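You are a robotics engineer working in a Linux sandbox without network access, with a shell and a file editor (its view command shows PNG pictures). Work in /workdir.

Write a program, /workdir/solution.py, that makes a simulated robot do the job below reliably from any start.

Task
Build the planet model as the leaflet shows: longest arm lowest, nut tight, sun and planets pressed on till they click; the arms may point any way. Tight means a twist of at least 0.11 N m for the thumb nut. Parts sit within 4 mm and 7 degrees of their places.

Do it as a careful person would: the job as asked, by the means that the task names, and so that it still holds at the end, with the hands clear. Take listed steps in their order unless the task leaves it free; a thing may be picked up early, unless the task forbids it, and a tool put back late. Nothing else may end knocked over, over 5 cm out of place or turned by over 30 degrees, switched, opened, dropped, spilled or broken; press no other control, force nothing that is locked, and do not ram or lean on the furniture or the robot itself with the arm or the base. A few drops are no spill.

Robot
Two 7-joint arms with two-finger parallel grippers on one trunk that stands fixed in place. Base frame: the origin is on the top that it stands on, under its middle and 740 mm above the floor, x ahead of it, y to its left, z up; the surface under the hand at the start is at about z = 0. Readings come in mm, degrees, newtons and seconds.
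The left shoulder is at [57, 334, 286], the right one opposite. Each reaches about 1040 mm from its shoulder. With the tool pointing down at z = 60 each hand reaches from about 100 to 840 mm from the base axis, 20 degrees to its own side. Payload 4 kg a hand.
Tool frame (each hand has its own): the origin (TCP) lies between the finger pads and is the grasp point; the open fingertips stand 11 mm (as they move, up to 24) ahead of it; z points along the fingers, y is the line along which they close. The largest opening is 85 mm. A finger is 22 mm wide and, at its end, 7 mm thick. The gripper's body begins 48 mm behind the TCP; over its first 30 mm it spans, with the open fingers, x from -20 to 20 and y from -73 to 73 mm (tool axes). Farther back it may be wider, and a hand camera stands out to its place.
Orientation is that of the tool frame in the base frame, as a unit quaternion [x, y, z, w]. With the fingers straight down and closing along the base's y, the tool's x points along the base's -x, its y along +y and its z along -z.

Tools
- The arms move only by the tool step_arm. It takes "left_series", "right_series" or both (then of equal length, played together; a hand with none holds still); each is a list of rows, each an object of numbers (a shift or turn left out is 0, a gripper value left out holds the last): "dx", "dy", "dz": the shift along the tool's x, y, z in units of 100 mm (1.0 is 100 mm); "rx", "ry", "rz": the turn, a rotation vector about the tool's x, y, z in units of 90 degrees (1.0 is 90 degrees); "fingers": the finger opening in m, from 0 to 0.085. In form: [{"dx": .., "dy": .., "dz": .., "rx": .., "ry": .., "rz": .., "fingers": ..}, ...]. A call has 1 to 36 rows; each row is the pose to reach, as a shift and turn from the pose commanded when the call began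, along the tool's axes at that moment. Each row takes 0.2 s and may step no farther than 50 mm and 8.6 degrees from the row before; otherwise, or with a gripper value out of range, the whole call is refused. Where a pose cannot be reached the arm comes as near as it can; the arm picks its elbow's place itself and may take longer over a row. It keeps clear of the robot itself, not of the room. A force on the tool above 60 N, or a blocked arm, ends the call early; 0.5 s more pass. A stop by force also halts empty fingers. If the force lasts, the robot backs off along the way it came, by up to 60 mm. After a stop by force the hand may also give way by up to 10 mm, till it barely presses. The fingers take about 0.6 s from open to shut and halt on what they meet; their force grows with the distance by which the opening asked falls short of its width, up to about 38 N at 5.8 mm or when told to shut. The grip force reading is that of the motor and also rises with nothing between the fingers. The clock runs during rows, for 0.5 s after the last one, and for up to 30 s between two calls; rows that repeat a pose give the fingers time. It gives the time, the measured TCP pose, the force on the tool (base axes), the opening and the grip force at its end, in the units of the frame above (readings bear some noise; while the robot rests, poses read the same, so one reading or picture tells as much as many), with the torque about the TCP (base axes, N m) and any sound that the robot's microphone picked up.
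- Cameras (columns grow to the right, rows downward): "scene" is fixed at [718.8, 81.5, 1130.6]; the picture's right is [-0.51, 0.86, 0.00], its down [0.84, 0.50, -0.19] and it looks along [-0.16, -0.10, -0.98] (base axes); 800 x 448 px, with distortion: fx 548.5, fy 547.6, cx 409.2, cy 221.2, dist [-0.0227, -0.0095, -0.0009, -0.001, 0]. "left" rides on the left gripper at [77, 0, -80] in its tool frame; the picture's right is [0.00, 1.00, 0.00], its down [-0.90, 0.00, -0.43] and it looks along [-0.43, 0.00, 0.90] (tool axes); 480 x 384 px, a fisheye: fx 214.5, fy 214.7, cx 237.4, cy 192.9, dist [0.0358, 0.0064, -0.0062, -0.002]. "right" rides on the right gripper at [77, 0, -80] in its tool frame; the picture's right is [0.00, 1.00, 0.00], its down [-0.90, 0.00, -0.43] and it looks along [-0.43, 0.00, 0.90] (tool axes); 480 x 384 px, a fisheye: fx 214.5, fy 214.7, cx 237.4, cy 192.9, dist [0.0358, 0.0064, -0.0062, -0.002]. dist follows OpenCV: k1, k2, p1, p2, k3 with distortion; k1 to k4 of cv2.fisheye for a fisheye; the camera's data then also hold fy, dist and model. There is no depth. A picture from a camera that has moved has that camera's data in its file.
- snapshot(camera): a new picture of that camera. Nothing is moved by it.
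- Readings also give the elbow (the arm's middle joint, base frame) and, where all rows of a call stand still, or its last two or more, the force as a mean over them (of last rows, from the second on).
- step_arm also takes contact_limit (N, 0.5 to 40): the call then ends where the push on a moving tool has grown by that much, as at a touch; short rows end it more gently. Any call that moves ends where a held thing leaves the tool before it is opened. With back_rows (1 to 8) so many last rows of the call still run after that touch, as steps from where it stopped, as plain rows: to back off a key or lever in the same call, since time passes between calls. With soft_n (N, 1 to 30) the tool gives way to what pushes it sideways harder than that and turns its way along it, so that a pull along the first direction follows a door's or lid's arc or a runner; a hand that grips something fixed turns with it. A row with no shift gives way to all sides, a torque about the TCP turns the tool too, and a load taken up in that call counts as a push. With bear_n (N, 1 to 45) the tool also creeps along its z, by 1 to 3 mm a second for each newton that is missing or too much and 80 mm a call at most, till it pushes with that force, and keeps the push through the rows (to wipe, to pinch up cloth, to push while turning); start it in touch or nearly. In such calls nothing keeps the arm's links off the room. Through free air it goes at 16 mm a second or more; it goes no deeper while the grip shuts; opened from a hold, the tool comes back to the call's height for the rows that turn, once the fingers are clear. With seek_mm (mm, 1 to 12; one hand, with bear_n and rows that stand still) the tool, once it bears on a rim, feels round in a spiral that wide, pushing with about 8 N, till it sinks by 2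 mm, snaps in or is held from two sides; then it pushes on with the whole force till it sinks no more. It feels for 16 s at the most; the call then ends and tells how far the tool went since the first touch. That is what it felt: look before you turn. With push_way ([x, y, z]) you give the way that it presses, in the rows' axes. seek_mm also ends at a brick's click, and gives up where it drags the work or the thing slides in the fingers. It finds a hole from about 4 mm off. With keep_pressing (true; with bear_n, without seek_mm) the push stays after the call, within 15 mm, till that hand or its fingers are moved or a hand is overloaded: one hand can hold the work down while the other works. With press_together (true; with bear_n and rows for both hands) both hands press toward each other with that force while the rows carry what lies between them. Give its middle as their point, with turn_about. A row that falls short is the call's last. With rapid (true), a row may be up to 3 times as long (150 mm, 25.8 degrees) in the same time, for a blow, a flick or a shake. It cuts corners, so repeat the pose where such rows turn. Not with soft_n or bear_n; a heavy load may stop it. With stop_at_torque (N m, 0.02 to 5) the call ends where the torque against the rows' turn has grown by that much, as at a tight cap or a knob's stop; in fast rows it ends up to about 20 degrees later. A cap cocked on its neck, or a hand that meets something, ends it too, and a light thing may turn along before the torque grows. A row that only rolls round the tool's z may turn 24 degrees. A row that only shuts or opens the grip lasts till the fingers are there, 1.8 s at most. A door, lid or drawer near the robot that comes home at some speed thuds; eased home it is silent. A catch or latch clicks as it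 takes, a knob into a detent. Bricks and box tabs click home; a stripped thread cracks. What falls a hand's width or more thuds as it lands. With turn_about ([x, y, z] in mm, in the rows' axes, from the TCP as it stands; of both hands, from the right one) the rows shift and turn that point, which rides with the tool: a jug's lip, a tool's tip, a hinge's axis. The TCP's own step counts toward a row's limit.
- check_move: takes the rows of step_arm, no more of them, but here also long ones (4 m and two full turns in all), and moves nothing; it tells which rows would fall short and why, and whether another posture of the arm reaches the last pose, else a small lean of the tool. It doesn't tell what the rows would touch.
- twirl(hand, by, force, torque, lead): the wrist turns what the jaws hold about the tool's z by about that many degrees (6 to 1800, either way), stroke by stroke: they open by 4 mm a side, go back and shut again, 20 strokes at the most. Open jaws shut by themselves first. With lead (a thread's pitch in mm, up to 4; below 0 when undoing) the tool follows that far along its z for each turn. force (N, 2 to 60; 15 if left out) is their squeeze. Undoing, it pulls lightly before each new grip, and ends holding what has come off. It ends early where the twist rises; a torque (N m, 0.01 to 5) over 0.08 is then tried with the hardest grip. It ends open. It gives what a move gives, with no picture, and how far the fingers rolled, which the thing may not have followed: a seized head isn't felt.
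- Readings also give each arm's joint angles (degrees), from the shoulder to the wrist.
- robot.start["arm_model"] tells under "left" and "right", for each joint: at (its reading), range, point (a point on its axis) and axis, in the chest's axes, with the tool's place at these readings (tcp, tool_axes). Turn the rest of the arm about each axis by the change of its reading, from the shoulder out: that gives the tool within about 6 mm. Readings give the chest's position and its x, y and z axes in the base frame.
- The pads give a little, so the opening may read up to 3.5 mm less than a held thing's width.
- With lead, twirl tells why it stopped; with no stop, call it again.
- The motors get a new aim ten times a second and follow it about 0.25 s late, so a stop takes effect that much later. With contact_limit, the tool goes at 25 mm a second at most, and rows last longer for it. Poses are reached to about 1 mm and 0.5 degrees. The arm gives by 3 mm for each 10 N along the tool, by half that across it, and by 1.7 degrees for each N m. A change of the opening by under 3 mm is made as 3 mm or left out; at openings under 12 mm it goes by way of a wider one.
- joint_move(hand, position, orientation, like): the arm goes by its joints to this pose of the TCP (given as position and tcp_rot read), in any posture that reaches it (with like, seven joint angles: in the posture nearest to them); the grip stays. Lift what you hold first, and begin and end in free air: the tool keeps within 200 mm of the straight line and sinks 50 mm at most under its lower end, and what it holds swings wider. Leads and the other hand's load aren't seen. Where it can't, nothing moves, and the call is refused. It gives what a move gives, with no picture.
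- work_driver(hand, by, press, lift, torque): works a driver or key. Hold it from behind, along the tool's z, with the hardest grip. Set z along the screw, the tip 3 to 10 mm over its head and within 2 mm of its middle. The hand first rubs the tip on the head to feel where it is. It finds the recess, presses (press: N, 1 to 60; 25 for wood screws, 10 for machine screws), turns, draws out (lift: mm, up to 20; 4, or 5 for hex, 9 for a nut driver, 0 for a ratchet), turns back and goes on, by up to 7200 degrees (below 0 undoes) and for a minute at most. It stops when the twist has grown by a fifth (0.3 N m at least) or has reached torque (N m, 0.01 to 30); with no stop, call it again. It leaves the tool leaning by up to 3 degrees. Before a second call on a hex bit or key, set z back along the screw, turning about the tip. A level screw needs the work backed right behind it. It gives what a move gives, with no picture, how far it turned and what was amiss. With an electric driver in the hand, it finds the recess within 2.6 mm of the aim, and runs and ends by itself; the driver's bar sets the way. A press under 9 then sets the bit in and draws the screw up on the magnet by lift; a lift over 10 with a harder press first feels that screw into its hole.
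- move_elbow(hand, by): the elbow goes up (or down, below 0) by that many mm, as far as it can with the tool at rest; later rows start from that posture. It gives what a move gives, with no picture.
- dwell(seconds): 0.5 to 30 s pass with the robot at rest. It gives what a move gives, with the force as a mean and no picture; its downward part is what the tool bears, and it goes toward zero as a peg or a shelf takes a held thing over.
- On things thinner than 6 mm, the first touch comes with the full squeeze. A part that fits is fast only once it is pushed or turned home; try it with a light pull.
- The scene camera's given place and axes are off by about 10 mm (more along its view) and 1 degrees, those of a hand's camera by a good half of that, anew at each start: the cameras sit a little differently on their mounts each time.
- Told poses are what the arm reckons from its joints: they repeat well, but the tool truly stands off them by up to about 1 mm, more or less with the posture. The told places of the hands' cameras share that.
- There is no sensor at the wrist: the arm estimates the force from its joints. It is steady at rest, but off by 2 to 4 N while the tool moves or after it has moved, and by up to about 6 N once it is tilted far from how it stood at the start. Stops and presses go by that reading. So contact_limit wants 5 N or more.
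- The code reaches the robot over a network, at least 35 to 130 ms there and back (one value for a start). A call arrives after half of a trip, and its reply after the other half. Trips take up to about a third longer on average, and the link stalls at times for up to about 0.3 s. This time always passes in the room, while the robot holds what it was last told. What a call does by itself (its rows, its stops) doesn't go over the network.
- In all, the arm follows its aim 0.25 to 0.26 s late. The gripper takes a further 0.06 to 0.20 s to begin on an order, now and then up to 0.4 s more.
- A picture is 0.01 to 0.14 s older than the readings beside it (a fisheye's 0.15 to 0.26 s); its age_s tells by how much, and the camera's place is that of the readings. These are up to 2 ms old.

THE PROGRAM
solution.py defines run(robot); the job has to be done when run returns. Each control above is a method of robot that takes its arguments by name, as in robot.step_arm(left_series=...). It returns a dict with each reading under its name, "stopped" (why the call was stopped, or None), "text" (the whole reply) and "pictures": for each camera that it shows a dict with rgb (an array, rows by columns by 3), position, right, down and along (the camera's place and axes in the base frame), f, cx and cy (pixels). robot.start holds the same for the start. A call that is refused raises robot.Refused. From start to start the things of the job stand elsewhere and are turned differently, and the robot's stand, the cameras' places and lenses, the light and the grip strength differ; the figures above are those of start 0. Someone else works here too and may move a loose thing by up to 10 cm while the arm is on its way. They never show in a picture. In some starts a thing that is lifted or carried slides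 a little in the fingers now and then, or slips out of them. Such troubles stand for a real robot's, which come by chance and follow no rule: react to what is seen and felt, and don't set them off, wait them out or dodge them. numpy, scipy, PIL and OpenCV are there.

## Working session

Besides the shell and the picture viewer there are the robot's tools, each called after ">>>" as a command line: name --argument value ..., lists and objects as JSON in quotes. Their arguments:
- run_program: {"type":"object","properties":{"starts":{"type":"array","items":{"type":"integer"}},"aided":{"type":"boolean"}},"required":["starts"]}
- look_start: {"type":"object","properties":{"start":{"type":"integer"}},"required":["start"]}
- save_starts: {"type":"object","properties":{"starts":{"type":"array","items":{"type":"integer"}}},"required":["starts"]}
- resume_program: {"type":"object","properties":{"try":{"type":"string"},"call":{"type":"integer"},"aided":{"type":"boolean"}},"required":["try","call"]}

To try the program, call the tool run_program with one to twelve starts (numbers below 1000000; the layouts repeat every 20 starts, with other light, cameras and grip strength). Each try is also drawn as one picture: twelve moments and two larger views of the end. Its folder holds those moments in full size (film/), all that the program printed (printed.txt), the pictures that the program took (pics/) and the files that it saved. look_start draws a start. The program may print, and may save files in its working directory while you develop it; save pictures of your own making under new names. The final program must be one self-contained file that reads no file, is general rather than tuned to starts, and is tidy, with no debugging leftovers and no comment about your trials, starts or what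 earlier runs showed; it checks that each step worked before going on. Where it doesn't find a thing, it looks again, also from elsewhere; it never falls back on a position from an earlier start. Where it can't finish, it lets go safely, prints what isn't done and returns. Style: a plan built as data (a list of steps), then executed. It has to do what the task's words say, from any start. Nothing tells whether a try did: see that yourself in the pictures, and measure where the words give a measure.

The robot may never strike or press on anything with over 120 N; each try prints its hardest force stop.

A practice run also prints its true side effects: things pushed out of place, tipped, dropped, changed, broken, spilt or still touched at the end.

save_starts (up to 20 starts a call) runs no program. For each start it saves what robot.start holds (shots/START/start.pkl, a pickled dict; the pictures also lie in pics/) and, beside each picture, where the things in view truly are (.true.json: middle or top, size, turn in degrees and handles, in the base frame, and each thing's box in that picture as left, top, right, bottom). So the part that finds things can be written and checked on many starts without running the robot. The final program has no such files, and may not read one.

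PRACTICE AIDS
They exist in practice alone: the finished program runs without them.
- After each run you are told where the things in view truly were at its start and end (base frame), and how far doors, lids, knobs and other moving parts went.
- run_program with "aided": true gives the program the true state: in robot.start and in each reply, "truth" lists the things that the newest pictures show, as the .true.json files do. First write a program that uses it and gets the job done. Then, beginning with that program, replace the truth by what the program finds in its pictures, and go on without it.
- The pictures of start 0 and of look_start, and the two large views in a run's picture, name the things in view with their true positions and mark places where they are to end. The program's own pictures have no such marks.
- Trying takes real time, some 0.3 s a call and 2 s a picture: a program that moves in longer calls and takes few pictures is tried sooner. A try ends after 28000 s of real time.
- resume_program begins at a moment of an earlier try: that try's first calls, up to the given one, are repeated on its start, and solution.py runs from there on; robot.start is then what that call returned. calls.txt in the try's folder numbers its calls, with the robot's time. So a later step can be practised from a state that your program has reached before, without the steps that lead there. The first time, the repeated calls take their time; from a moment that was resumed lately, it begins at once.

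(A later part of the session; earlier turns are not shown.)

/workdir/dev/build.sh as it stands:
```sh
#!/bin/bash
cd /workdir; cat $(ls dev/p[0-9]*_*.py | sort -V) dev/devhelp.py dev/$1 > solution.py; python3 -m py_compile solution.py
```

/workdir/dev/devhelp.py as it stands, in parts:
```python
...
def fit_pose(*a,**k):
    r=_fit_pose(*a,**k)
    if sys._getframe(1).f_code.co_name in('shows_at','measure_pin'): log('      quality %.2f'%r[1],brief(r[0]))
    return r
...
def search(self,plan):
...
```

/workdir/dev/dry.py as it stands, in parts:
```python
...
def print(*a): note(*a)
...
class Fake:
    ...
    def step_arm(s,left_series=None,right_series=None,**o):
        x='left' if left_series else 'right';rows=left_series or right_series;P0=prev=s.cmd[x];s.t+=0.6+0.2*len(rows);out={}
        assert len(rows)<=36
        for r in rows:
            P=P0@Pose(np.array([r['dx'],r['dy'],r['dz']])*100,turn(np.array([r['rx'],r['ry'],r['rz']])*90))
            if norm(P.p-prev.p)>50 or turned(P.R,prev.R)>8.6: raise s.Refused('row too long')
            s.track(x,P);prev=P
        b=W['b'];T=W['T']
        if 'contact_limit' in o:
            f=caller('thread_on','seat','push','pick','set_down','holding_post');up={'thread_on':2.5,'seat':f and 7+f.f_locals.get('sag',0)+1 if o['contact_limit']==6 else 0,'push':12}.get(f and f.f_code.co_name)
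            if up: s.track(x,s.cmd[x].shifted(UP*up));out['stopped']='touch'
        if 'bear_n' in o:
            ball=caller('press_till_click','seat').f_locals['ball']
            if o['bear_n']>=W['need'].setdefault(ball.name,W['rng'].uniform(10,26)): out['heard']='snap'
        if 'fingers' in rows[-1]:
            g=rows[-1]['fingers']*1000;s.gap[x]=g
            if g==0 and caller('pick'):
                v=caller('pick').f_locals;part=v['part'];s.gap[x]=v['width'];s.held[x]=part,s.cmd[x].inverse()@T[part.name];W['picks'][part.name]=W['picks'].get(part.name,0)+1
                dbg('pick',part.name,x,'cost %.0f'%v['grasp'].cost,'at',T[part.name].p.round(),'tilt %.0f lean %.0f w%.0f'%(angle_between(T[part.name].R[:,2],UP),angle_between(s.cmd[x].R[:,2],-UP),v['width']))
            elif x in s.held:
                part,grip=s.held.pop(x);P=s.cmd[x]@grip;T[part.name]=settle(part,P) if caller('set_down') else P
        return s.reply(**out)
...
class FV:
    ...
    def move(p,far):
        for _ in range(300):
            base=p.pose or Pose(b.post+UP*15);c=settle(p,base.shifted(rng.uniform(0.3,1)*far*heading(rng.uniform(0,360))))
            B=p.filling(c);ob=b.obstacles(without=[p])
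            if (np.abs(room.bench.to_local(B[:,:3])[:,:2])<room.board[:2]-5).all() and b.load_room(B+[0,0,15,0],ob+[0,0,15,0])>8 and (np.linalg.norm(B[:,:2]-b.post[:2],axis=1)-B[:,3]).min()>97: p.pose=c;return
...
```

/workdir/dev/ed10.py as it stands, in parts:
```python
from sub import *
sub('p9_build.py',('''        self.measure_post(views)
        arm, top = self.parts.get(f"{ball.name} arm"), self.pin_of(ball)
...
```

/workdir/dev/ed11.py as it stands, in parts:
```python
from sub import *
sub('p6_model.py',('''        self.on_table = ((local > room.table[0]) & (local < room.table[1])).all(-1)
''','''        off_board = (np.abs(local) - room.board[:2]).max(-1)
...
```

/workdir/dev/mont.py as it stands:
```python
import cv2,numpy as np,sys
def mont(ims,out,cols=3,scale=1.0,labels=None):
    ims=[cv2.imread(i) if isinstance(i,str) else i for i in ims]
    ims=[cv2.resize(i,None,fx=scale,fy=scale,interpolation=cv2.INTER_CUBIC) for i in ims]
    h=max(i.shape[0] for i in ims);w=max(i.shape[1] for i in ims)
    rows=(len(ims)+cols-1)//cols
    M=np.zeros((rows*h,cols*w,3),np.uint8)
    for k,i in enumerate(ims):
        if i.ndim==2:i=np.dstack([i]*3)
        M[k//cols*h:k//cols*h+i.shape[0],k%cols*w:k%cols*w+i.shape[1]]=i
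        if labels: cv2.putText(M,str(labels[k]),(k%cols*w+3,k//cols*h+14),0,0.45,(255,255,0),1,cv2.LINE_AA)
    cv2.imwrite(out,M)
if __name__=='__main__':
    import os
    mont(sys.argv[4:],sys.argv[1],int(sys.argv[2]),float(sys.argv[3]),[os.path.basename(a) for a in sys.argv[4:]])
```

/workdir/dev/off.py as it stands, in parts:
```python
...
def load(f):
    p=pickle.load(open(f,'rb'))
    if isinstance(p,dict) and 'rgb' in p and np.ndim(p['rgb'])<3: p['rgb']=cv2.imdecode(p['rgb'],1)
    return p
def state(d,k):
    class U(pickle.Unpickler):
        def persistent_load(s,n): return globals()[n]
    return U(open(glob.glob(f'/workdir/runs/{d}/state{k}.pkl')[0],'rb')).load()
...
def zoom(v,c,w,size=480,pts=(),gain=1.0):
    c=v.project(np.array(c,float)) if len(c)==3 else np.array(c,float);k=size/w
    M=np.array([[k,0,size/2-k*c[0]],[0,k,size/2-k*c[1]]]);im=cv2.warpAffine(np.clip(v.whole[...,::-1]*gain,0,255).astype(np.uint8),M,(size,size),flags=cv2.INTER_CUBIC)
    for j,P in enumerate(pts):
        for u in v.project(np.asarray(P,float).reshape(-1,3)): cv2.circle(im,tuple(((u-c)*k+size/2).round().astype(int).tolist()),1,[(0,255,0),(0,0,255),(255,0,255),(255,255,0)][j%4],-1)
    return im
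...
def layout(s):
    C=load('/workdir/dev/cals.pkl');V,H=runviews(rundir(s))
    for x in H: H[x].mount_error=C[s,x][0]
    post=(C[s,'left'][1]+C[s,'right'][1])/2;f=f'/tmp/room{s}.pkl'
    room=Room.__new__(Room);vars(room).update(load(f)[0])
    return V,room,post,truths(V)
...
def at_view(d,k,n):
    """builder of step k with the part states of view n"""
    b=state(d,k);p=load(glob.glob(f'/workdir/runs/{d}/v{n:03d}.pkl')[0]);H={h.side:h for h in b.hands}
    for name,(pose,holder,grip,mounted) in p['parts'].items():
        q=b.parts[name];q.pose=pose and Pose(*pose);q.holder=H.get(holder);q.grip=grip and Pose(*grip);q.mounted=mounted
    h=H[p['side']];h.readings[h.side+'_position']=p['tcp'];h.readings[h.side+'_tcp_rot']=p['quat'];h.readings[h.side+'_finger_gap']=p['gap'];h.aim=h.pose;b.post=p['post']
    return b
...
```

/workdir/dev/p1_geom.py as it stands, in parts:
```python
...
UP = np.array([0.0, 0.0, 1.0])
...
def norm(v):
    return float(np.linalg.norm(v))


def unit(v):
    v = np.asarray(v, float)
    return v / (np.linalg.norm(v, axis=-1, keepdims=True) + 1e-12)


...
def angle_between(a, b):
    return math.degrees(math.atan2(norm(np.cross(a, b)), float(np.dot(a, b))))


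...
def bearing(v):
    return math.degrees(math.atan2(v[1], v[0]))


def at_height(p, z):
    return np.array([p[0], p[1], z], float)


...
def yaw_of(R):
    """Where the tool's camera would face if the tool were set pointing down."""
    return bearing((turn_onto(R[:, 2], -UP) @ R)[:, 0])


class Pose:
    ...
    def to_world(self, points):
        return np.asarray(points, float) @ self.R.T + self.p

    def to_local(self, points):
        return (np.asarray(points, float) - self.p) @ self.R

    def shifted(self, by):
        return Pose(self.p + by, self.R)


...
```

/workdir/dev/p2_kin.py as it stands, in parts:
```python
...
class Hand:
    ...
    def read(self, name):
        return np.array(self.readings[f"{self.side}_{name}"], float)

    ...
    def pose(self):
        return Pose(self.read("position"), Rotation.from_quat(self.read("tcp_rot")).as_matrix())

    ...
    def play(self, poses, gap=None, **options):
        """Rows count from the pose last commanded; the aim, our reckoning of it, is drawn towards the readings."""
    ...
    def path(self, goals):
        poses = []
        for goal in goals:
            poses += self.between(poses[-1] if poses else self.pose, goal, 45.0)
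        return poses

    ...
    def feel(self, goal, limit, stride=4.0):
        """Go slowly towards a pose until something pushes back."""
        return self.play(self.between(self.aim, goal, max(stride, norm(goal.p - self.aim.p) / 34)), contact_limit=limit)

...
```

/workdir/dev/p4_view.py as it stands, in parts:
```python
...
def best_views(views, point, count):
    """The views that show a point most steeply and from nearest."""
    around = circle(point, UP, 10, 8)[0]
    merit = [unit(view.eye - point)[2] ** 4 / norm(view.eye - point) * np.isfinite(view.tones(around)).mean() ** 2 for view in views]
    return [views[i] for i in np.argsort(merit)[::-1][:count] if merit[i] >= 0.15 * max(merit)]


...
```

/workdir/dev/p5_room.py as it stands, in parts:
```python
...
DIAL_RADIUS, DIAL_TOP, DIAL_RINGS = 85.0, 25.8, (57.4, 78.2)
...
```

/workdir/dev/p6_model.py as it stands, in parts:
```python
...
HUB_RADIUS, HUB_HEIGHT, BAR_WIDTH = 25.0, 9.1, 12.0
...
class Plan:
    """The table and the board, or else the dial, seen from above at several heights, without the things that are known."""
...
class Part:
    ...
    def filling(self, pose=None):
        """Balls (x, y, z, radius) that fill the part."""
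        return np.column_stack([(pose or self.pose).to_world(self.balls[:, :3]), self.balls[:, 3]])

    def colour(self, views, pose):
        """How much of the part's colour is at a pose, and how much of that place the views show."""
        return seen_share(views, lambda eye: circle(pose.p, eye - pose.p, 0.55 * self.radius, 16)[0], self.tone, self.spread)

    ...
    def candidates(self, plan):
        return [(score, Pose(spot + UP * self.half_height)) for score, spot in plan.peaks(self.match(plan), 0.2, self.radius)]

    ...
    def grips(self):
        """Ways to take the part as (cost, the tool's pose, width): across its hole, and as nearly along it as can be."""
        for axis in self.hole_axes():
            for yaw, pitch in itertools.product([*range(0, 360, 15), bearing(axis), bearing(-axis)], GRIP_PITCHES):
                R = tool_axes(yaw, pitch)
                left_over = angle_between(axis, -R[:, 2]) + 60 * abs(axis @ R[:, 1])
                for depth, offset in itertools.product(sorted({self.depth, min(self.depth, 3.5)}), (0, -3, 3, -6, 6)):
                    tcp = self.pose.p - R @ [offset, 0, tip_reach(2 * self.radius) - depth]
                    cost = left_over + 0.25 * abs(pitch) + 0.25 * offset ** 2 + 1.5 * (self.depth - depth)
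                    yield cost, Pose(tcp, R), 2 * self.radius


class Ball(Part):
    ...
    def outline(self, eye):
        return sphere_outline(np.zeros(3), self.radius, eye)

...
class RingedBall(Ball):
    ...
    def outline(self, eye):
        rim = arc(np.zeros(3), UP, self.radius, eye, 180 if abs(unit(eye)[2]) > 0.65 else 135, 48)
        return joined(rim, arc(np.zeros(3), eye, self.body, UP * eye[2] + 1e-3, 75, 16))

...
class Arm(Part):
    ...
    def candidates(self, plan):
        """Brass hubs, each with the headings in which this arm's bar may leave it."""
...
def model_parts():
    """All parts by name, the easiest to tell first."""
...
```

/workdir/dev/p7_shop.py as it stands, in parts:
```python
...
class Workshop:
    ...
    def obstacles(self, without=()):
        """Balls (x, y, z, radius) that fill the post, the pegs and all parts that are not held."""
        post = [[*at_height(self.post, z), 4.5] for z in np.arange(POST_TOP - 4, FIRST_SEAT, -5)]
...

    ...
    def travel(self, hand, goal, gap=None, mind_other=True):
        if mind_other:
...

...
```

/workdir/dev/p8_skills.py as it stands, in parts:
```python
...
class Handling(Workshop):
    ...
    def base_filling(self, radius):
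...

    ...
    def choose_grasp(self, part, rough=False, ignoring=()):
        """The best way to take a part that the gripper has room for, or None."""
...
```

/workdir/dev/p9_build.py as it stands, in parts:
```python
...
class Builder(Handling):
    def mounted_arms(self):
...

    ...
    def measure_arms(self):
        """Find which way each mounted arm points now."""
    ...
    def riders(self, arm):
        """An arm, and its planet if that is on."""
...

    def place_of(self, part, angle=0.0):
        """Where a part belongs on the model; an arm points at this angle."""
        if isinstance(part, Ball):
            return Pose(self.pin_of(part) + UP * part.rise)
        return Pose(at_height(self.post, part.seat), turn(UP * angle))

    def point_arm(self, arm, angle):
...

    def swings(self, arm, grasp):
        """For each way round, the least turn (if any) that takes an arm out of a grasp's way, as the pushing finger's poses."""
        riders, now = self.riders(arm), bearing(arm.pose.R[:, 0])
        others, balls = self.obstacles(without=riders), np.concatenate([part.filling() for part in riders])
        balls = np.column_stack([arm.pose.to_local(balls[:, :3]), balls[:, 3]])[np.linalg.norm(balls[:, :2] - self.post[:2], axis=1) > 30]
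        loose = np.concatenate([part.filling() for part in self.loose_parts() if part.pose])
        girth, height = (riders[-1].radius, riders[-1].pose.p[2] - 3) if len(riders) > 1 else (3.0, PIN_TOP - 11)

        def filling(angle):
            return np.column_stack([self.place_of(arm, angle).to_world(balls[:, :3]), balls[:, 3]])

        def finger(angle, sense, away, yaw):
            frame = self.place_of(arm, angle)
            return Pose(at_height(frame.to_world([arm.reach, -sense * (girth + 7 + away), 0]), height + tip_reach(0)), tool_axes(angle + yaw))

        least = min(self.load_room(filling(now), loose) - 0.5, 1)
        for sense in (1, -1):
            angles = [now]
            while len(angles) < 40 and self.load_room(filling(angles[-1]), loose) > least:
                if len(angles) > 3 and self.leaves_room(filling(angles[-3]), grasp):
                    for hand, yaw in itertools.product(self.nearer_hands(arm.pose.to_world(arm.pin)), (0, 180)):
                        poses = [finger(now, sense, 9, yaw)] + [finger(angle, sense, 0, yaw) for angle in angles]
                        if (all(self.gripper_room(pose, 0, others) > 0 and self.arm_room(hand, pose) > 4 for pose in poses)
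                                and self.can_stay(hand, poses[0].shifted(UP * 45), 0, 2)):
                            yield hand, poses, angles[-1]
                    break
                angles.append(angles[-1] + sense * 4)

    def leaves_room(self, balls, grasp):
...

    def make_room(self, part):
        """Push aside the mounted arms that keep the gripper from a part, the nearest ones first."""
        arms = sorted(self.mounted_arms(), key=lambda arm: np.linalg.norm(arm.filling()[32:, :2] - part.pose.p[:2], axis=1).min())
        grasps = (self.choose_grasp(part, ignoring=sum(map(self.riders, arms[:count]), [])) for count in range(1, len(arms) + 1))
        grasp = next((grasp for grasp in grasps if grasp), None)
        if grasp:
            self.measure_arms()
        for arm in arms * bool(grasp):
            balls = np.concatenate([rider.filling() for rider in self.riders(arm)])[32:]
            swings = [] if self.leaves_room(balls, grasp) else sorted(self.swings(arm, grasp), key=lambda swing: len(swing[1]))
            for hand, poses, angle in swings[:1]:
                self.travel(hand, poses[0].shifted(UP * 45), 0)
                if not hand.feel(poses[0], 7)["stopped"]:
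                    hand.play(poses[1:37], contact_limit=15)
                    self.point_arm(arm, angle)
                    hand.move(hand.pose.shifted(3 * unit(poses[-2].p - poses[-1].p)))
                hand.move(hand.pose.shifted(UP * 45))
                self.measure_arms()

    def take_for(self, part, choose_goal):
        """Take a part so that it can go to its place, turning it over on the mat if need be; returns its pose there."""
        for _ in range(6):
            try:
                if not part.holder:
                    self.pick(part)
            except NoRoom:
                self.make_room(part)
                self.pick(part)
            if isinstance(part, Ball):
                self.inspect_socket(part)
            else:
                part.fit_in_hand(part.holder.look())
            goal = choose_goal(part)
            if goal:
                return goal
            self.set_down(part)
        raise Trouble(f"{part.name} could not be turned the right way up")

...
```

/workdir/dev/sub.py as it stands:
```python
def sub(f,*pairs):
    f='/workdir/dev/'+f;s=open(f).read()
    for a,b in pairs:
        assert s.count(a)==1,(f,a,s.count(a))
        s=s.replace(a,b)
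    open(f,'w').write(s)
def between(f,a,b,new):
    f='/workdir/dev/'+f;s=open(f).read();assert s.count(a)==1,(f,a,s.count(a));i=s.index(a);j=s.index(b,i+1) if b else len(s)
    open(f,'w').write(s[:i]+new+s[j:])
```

```bash
cat /tmp/bash_jobs.1000/205c6599550f/stdout /tmp/bash_jobs.1000/205c6599550f/stderr
```

```text
0 FAIL t1588 cpu36 {'Earth': 8} j6=16(stock) miss=0(Earth) wall=87(Earth) arms=132(Earth)
       [Earth]   Earth did not find its pin
2 FAIL t1821 cpu64 {'Venus': 4, 'Earth': 8} j6=16(Venus arm) miss=0(Earth) wall=87(Venus) arms=132(Earth)
       [Earth]   Earth did not find its pin
4 FAIL t588 cpu344 {} j6=15(stock) miss=0(nut) wall=79(Earth arm) arms=184(Earth arm)
       [nut]   there is no room to take nut
6 FAIL t1640 cpu47 {'Uranus arm': 2, 'Earth': 8} j6=15(stock) miss=0(Earth) wall=46(stock) arms=132(Earth)
       [Earth]   Earth did not find its pin
8 FAIL t1664 cpu42 {'Earth': 10} j6=16(stock) miss=0(Earth) wall=87(Mercury) arms=132(Earth)
       [Earth]   Earth did not find its pin
10 FAIL t1621 cpu48 {'Venus': 3, 'Earth': 8} j6=15(Venus arm) miss=0(Earth) wall=86(Venus) arms=130(Earth)
       [Earth]   Earth did not find its pin
12 FAIL t1584 cpu30 {'Earth': 8} j6=11(Uranus arm) miss=0(Earth) wall=71(Venus arm) arms=130(Earth)
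       [Earth]   Earth did not find its pin
14 FAIL t2119 cpu117 {'Mercury': 4, 'Venus': 4, 'Earth': 11} j6=16(stock) miss=0(Earth) wall=56(stock) arms=132(Earth)
       [Earth]   Earth did not find its pin
16 FAIL t1671 cpu44 {'nut': 2, 'Earth': 8} j6=16(stock) miss=0(Earth) wall=56(stock) arms=132(Earth)
       [Earth]   Earth did not find its pin
18 FAIL t1849 cpu47 {'collar': 2, 'Mercury': 3, 'Venus': 3, 'Earth': 8} j6=16(stock) miss=0(Earth) wall=73(Neptune arm) arms=132(Earth)
       [Earth]   Earth did not find its pin
1 FAIL t1693 cpu58 {'Uranus arm': 2, 'Mercury': 4, 'Earth': 8} j6=15(stock) miss=0(Earth) wall=57(stock) arms=132(Earth)
       [Earth]   Earth did not find its pin
3 FAIL t1741 cpu48 {'Mercury': 4, 'Earth': 8} j6=13(Uranus arm) miss=0(Earth) wall=87(Mercury) arms=132(Earth)
       [Earth]   Earth did not find its pin
5 FAIL t1594 cpu39 {'Earth': 8} j6=14(stock) miss=0(Earth) wall=74(stock) arms=132(Earth)
       [Earth]   Earth did not find its pin
7 FAIL t1635 cpu46 {'Uranus arm': 2, 'Earth': 8} j6=16(stock) miss=0(Earth) wall=55(stock) arms=132(Earth)
       [Earth]   Earth did not find its pin
9 FAIL t1827 cpu74 {'Uranus arm': 2, 'Mercury': 4, 'Earth': 8} j6=16(stock) miss=0(Earth) wall=56(stock) arms=132(Venus)
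       [Earth]   Earth did not find its pin
11 FAIL t1571 cpu34 {'Earth': 8} j6=16(stock) miss=0(Earth) wall=71(Venus arm) arms=132(Earth)
       [Earth]   Earth did not find its pin
13 FAIL t1507 cpu31 {'Earth': 8} j6=13(Uranus arm) miss=0(Earth) wall=87(Earth) arms=132(Earth)
       [Earth]   Earth did not find its pin
15 FAIL t1546 cpu35 {'Earth': 8} j6=15(stock) miss=0(Earth) wall=87(Earth) arms=130(Earth)
       [Earth]   Earth did not find its pin
17 FAIL t1545 cpu27 {'Earth': 8} j6=16(stock) miss=0(Earth) wall=87(Earth) arms=132(Earth)
       [Earth]   Earth did not find its pin
19 FAIL t1500 cpu32 {'Earth': 8} j6=11(Neptune arm) miss=0(Earth) wall=87(nut) arms=132(Earth)
       [Earth]   Earth did not find its pin

real	13m40.126s
user	20m20.279s
sys	0m3.923s
```

```bash
cd /workdir/dev; sed -i "s/f and 7+f.f_locals.get('sag',0)+1 if/8 if/" dry.py; (OMP_NUM_THREADS=1 timeout 500 python3 dry.py 0 13 > /tmp/d1.txt 2>&1 &) ; cat > /tmp/a.py <<'E'
exec(open('/workdir/dev/off.py').read())
ST=pickle.load(open('/workdir/dev/states.pkl','rb'));S=ST[4]
n=S['parts']['nut'];print(n[0],angle_between(n[1][:,2],UP),bearing(n[1][:,2]),S['post'])
print(S['pegs'][np.linalg.norm(S['pegs'][:,:3]-n[0],axis=1)<70])
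for k,p in S['parts'].items():
    if p and norm(p[0]-n[0])<250: print(k,p[0].round(),round(norm(p[0]-n[0])),round(bearing(p[1][:,0])))
print(S['room'])
V,room,post,T=layout(4)
vs=best_views(V,n[0],3)
cv2.imwrite('/tmp/m.png',np.hstack([zoom(v,n[0],120,400,gain=1.3) for v in vs]))
E
python3 /tmp/a.py
```

```text
[653.34885961 153.61849391  10.43966449] 33.61503085815014 0.03212290055884336 [479.63022753  79.55130636   0.        ]
[]
Jupiter arm [552. -70.  13.] 246 -90
Mercury arm [655. -59.  12.] 213 -113
sun [635. 333.  32.] 182 0
Jupiter [649.  81.  23.] 74 0
collar [564. 354.  15.] 220 -16
nut [653. 154.  10.] 0 -17
Mercury [649. 387.  14.] 234 0
{'columns': array([[  57,  334,    0],
       [  57, -334,    0],
       [   0,    0,    0]]), 'bench': (array([494.63018799,  77.05126953,   0.        ]), array([[1., 0., 0.],
       [0., 1., 0.],
       [0., 0., 1.]])), 'board': array([155.49998474, 400.49993896,   8.        ]), 'table': array([[-600. , -627.5],
       [ 225. ,  627.5]]), 'walls': (np.float64(-627.5), np.float64(627.5)), 'leaflet': (array([259.13020325,  34.55126953,   0.        ]), array([[ 0.8660254,  0.       , -0.5      ],
       [ 0.       ,  1.       ,  0.       ],
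       [ 0.5      ,  0.       ,  0.8660254]]))}
```

View /tmp/m.png

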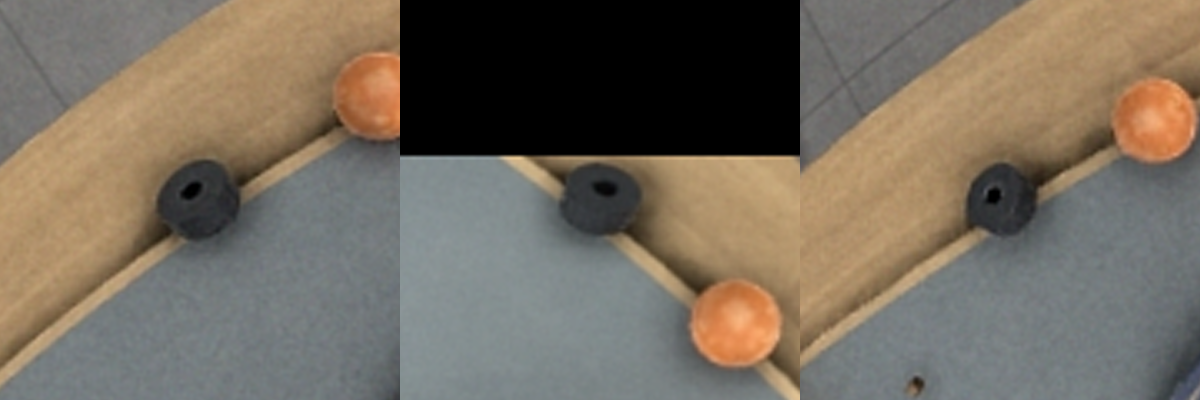

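```bash
cd /workdir/dev; cat > /tmp/e.py <<'E'
import sys;sys.path.insert(0,'/workdir/dev')
from sub import *
sub('p6_model.py',
("sorted({self.depth, min(self.depth, 3.5)})","sorted({self.depth, 3.5, 1.0})"),
("+ 1.5 * (self.depth - depth)\n","+ 1.5 * (self.depth - depth) + 20 * (depth < 3)\n"))
E
python3 /tmp/e.py; cat > /tmp/a.py <<'E'
exec(open('/workdir/dev/off.py').read())
b=at_view('032_start8',14,194)
for n,p in b.parts.items():
    if isinstance(p,Ring): p.seat=model_parts()[n].seat
part=b.parts['Mars'];print(part.pose.p,angle_between(part.pose.R[:,2],UP),b.post)
t=time.time();print(b.choose_grasp(part),time.time()-t)
arms = sorted(b.mounted_arms(), key=lambda arm: np.linalg.norm(arm.filling()[32:, :2] - part.pose.p[:2], axis=1).min())
print([(a.name,round(bearing(a.pose.R[:,0]))) for a in arms],bearing(part.pose.p-b.post),norm(part.pose.p-b.post))
for c in range(1,9):
    g=b.choose_grasp(part, ignoring=sum(map(b.riders, arms[:c]), []));print(c,g and (g.cost,g.hand.side,g.pose.p,yaw_of(g.pose.R)),time.time()-t)
    if g: break
for arm in arms:
    balls = np.concatenate([rider.filling() for rider in b.riders(arm)])[32:]
    if not b.leaves_room(balls,g):
        print(arm.name,[(h.side,len(p),a) for h,p,a in b.swings(arm,g)],time.time()-t)
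E
python3 /tmp/a.py; cat /tmp/d1.txt
```

```text
[ 402.82671119 -110.71826218   15.5       ] 1.3545774747061897e-07 [480.01587347 -20.44224223   0.        ]
None 8.90276575088501
[('Neptune arm', -135), ('Mars arm', -124), ('Uranus arm', -112), ('Jupiter arm', -75), ('Saturn arm', 164), ('Venus arm', -41), ('Earth arm', 128), ('Mercury arm', 60)] -130.531603012577 119.78387433673875
1 (np.float64(18.22382865221555), 'right', array([ 402.82671119, -110.71826218,   35.95390135]), 29.999999999999996) 9.899537801742554
Neptune arm [('right', 5, -123.00000000000003), ('left', 5, -123.00000000000003), ('left', 5, -123.00000000000003), ('right', 8, -159.00000000000003), ('left', 8, -159.00000000000003), ('left', 8, -159.00000000000003)] 9.974252939224243
Mars arm [('right', 5, -112.0), ('right', 5, -112.0), ('left', 5, -112.0), ('left', 5, -112.0), ('right', 17, -184.0), ('left', 17, -184.0), ('left', 17, -184.0)] 10.134608030319214
Uranus arm [('right', 5, -100.00000000000003), ('right', 5, -100.00000000000003), ('left', 5, -100.00000000000003), ('left', 5, -100.00000000000003), ('right', 14, -160.00000000000003), ('left', 14, -160.00000000000003), ('left', 14, -160.00000000000003)] 10.259180784225464
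0 OK t1444 cpu27 {} j6=16(stock) miss=0(end) wall=87(Earth) arms=131(Uranus)
```

```bash
cd /workdir/dev; cat > /tmp/e.py <<'E'
import sys;sys.path.insert(0,'/workdir/dev')
from sub import *
between('p9_build.py',"    def make_room(self, part):","    def take_for(",'''    def push_aside(self, arm, grasp):
        for hand, poses, angle in sorted(self.swings(arm, grasp), key=lambda swing: len(swing[1]))[:1]:
            self.travel(hand, poses[0].shifted(UP * 45), 0)
            if not hand.feel(poses[0], 7)["stopped"]:
                hand.play(poses[1:37], contact_limit=15)
                self.point_arm(arm, angle)
                hand.move(hand.pose.shifted(3 * unit(poses[-2].p - poses[-1].p)))
            hand.move(hand.pose.shifted(UP * 45))
            self.measure_arms()

    def make_room(self, part):
        """Push aside the mounted arms that keep the gripper from a part, the nearest ones first."""
        self.measure_arms()
        arms = sorted(self.mounted_arms(), key=lambda arm: np.linalg.norm(self.overhang(arm)[:, :2] - part.pose.p[:2], axis=1).min())
        for count in range(1, len(arms) + 1):
            grasp = self.choose_grasp(part, ignoring=[rider for arm in arms[:count] for rider in self.riders(arm)])
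            if grasp:
                for arm in arms[:count]:
                    if not self.leaves_room(self.overhang(arm), grasp):
                        self.push_aside(arm, grasp)
                return

''')
sub('p9_build.py',
('''    def place_of(self, part, angle=0.0):''','''    def overhang(self, arm):
        """Balls that fill a mounted arm beyond its hub, and its planet."""
        balls = np.concatenate([part.filling() for part in self.riders(arm)])
        return balls[np.linalg.norm(balls[:, :2] - self.post[:2], axis=1) > HUB_RADIUS]

    def place_of(self, part, angle=0.0):'''),
('''        others, balls = self.obstacles(without=riders), np.concatenate([part.filling() for part in riders])
        balls = np.column_stack([arm.pose.to_local(balls[:, :3]), balls[:, 3]])[np.linalg.norm(balls[:, :2] - self.post[:2], axis=1) > 30]
''','''        others, balls = self.obstacles(without=riders), self.overhang(arm)
'''),
('''            return np.column_stack([self.place_of(arm, angle).to_world(balls[:, :3]), balls[:, 3]])''',
'''            return np.column_stack([self.place_of(arm, angle).to_world(arm.pose.to_local(balls[:, :3])), balls[:, 3]])'''))
E
python3 /tmp/e.py; cat > /tmp/a.py <<'E'
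exec(open('/workdir/dev/off.py').read())
ims=[]
for d in sorted(glob.glob('/workdir/runs/032_start*')):
    name=os.path.basename(d)
    for f in sorted(glob.glob(d+'/v*.pkl')):
        p=pickle.load(open(f,'rb'))
        if p['tag'] in('confirm nut','confirm collar'):
            v=V(name,int(f[-7:-4]));nut=v.parts['nut'];pose=Pose(at_height(v.post,nut.seat))
            r=fit_pose([v], nut.outline, pose, (1, 1, 1.5, 0.01, 0.01, 0.01), (3, 2, 1.5))
            print(name,v.n,p['tag'],'colour %.2f seen %.2f'%nut.colour([v],pose),'q %.2f'%r[1],(r[0].p-pose.p).round(1))
            if p['tag']=='confirm nut': ims.append(zoom(v,pose.p,90,240,[pose.to_world(nut.outline(pose.to_local(v.eye))[0])],1.5))
cv2.imwrite('/tmp/m.png',np.hstack(ims[:6]))
E
python3 /tmp/a.py; cat /tmp/d1.txt
```

```text
032_start0 85 confirm collar colour 0.13 seen 1.00 q 0.31 [-0.1 -0.1 -0. ]
032_start1 85 confirm collar colour 0.10 seen 1.00 q 0.36 [ 0.1 -0.  -0.4]
032_start1 96 confirm nut colour 0.78 seen 1.00 q 0.70 [-0.4  0.   0.1]
032_start1 97 confirm nut colour 0.78 seen 1.00 q 0.72 [-0.5  0.   0.2]
032_start13 85 confirm collar colour 0.03 seen 1.00 q 0.49 [ 0.7  0.2 -0.5]
032_start13 133 confirm nut colour 0.81 seen 1.00 q 0.73 [ 0.1  0.6 -0.3]
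032_start13 134 confirm nut colour 0.81 seen 1.00 q 0.75 [ 0.7 -0.7  0.3]
032_start14 92 confirm collar colour 0.09 seen 1.00 q 0.42 [-0.1  0.  -0.2]
032_start14 98 confirm nut colour 0.83 seen 1.00 q 0.64 [-0.5  0.5  0.4]
032_start14 99 confirm nut colour 0.82 seen 1.00 q 0.78 [-0.   0.6  0.4]
032_start3 83 confirm collar colour 0.07 seen 1.00 q 0.42 [ 0.3 -0.3 -0.5]
032_start3 89 confirm nut colour 0.82 seen 1.00 q 0.69 [-0.3  0.1 -0.1]
032_start3 90 confirm nut colour 0.80 seen 1.00 q 0.73 [-0.3 -1.8  1.5]
032_start8 106 confirm collar colour 0.05 seen 1.00 q 0.36 [ 0.1  0.2 -0. ]
032_start8 112 confirm nut colour 0.81 seen 1.00 q 0.63 [-0.4  0.2 -0. ]
032_start8 113 confirm nut colour 0.83 seen 1.00 q 0.71 [-0.2 -0.1  0.1]
032_start9 94 confirm collar colour 0.00 seen 1.00 q 0.33 [ 0.5  0.4 -0.1]
032_start9 100 confirm nut colour 0.80 seen 1.00 q 0.65 [-0.2  0.5  0.2]
032_start9 101 confirm nut colour 0.77 seen 1.00 q 0.74 [-0.3  0.6  0.3]
0 OK t1444 cpu27 {} j6=16(stock) miss=0(end) wall=87(Earth) arms=131(Uranus)
```

```bash
cd /workdir/dev; cat > /tmp/a.py <<'E'
exec(open('/workdir/dev/off.py').read())
for name,k,tags in (('032_start1',0,('',)),('032_start9',0,('',)),('032_start14',0,('',)),('032_start3',11,('measure_arms',)),('032_start8',14,('measure_arms',)),('032_start13',11,('measure_arms',))):
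    b=state(name,k);VV=[]
    for f in sorted(glob.glob(f'/workdir/runs/{name}/v*.pkl')):
        p=pickle.load(open(f,'rb'))
        if k==0 and p['tag']: break
        if k and not p['tag'].startswith(tags): continue
        v=V(name,int(f[-7:-4]))
        if k==0: h=[h for h in b.hands if h.side==p['side']][0];v.hand.mount_error=h.mount_error;v.hand.mat_tone=h.mat_tone
        VV.append(v)
    if k: VV=VV[:2]
    t=time.time()
    known = np.concatenate([b.obstacles(), b.base_filling(HUB_RADIUS + 5)])
    plan=Plan(VV,b.room,known,b.post,2*DIAL_RADIUS,b.post);out=[]
    for n,p in model_parts().items():
        c=p.candidates(plan);r=p.search(plan)
        if r or c: out.append((n,'%.2f'%c[0][0],r and (r.p-b.post).round()))
    print(name,len(VV),out,'%.1fs'%(time.time()-t))
E
python3 /tmp/a.py; cat /tmp/d1.txt
```

```text
032_start1 28 [('Venus', '0.26', None)] 2.7s
032_start9 28 [('Venus', '0.25', None)] 2.8s
032_start14 28 [('Venus', '0.25', None)] 2.7s
032_start3 2 [('Venus', '0.22', None)] 1.6s
032_start8 2 [('Venus', '0.23', None), ('nut', '0.23', None)] 1.8s
032_start13 2 [('nut', '0.24', None)] 2.2s
0 OK t1444 cpu27 {} j6=16(stock) miss=0(end) wall=87(Earth) arms=131(Uranus)
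13 OK t1451 cpu32 {'sun': 3} j6=13(Uranus arm) miss=0(end) wall=86(sun) arms=131(Uranus)
```

```bash
cd /workdir/dev; ./build.sh e0.py; (OMP_NUM_THREADS=1 timeout 500 python3 dry.py 4 24 > /tmp/d2.txt 2>&1 &)
```

```text
(no output)
```

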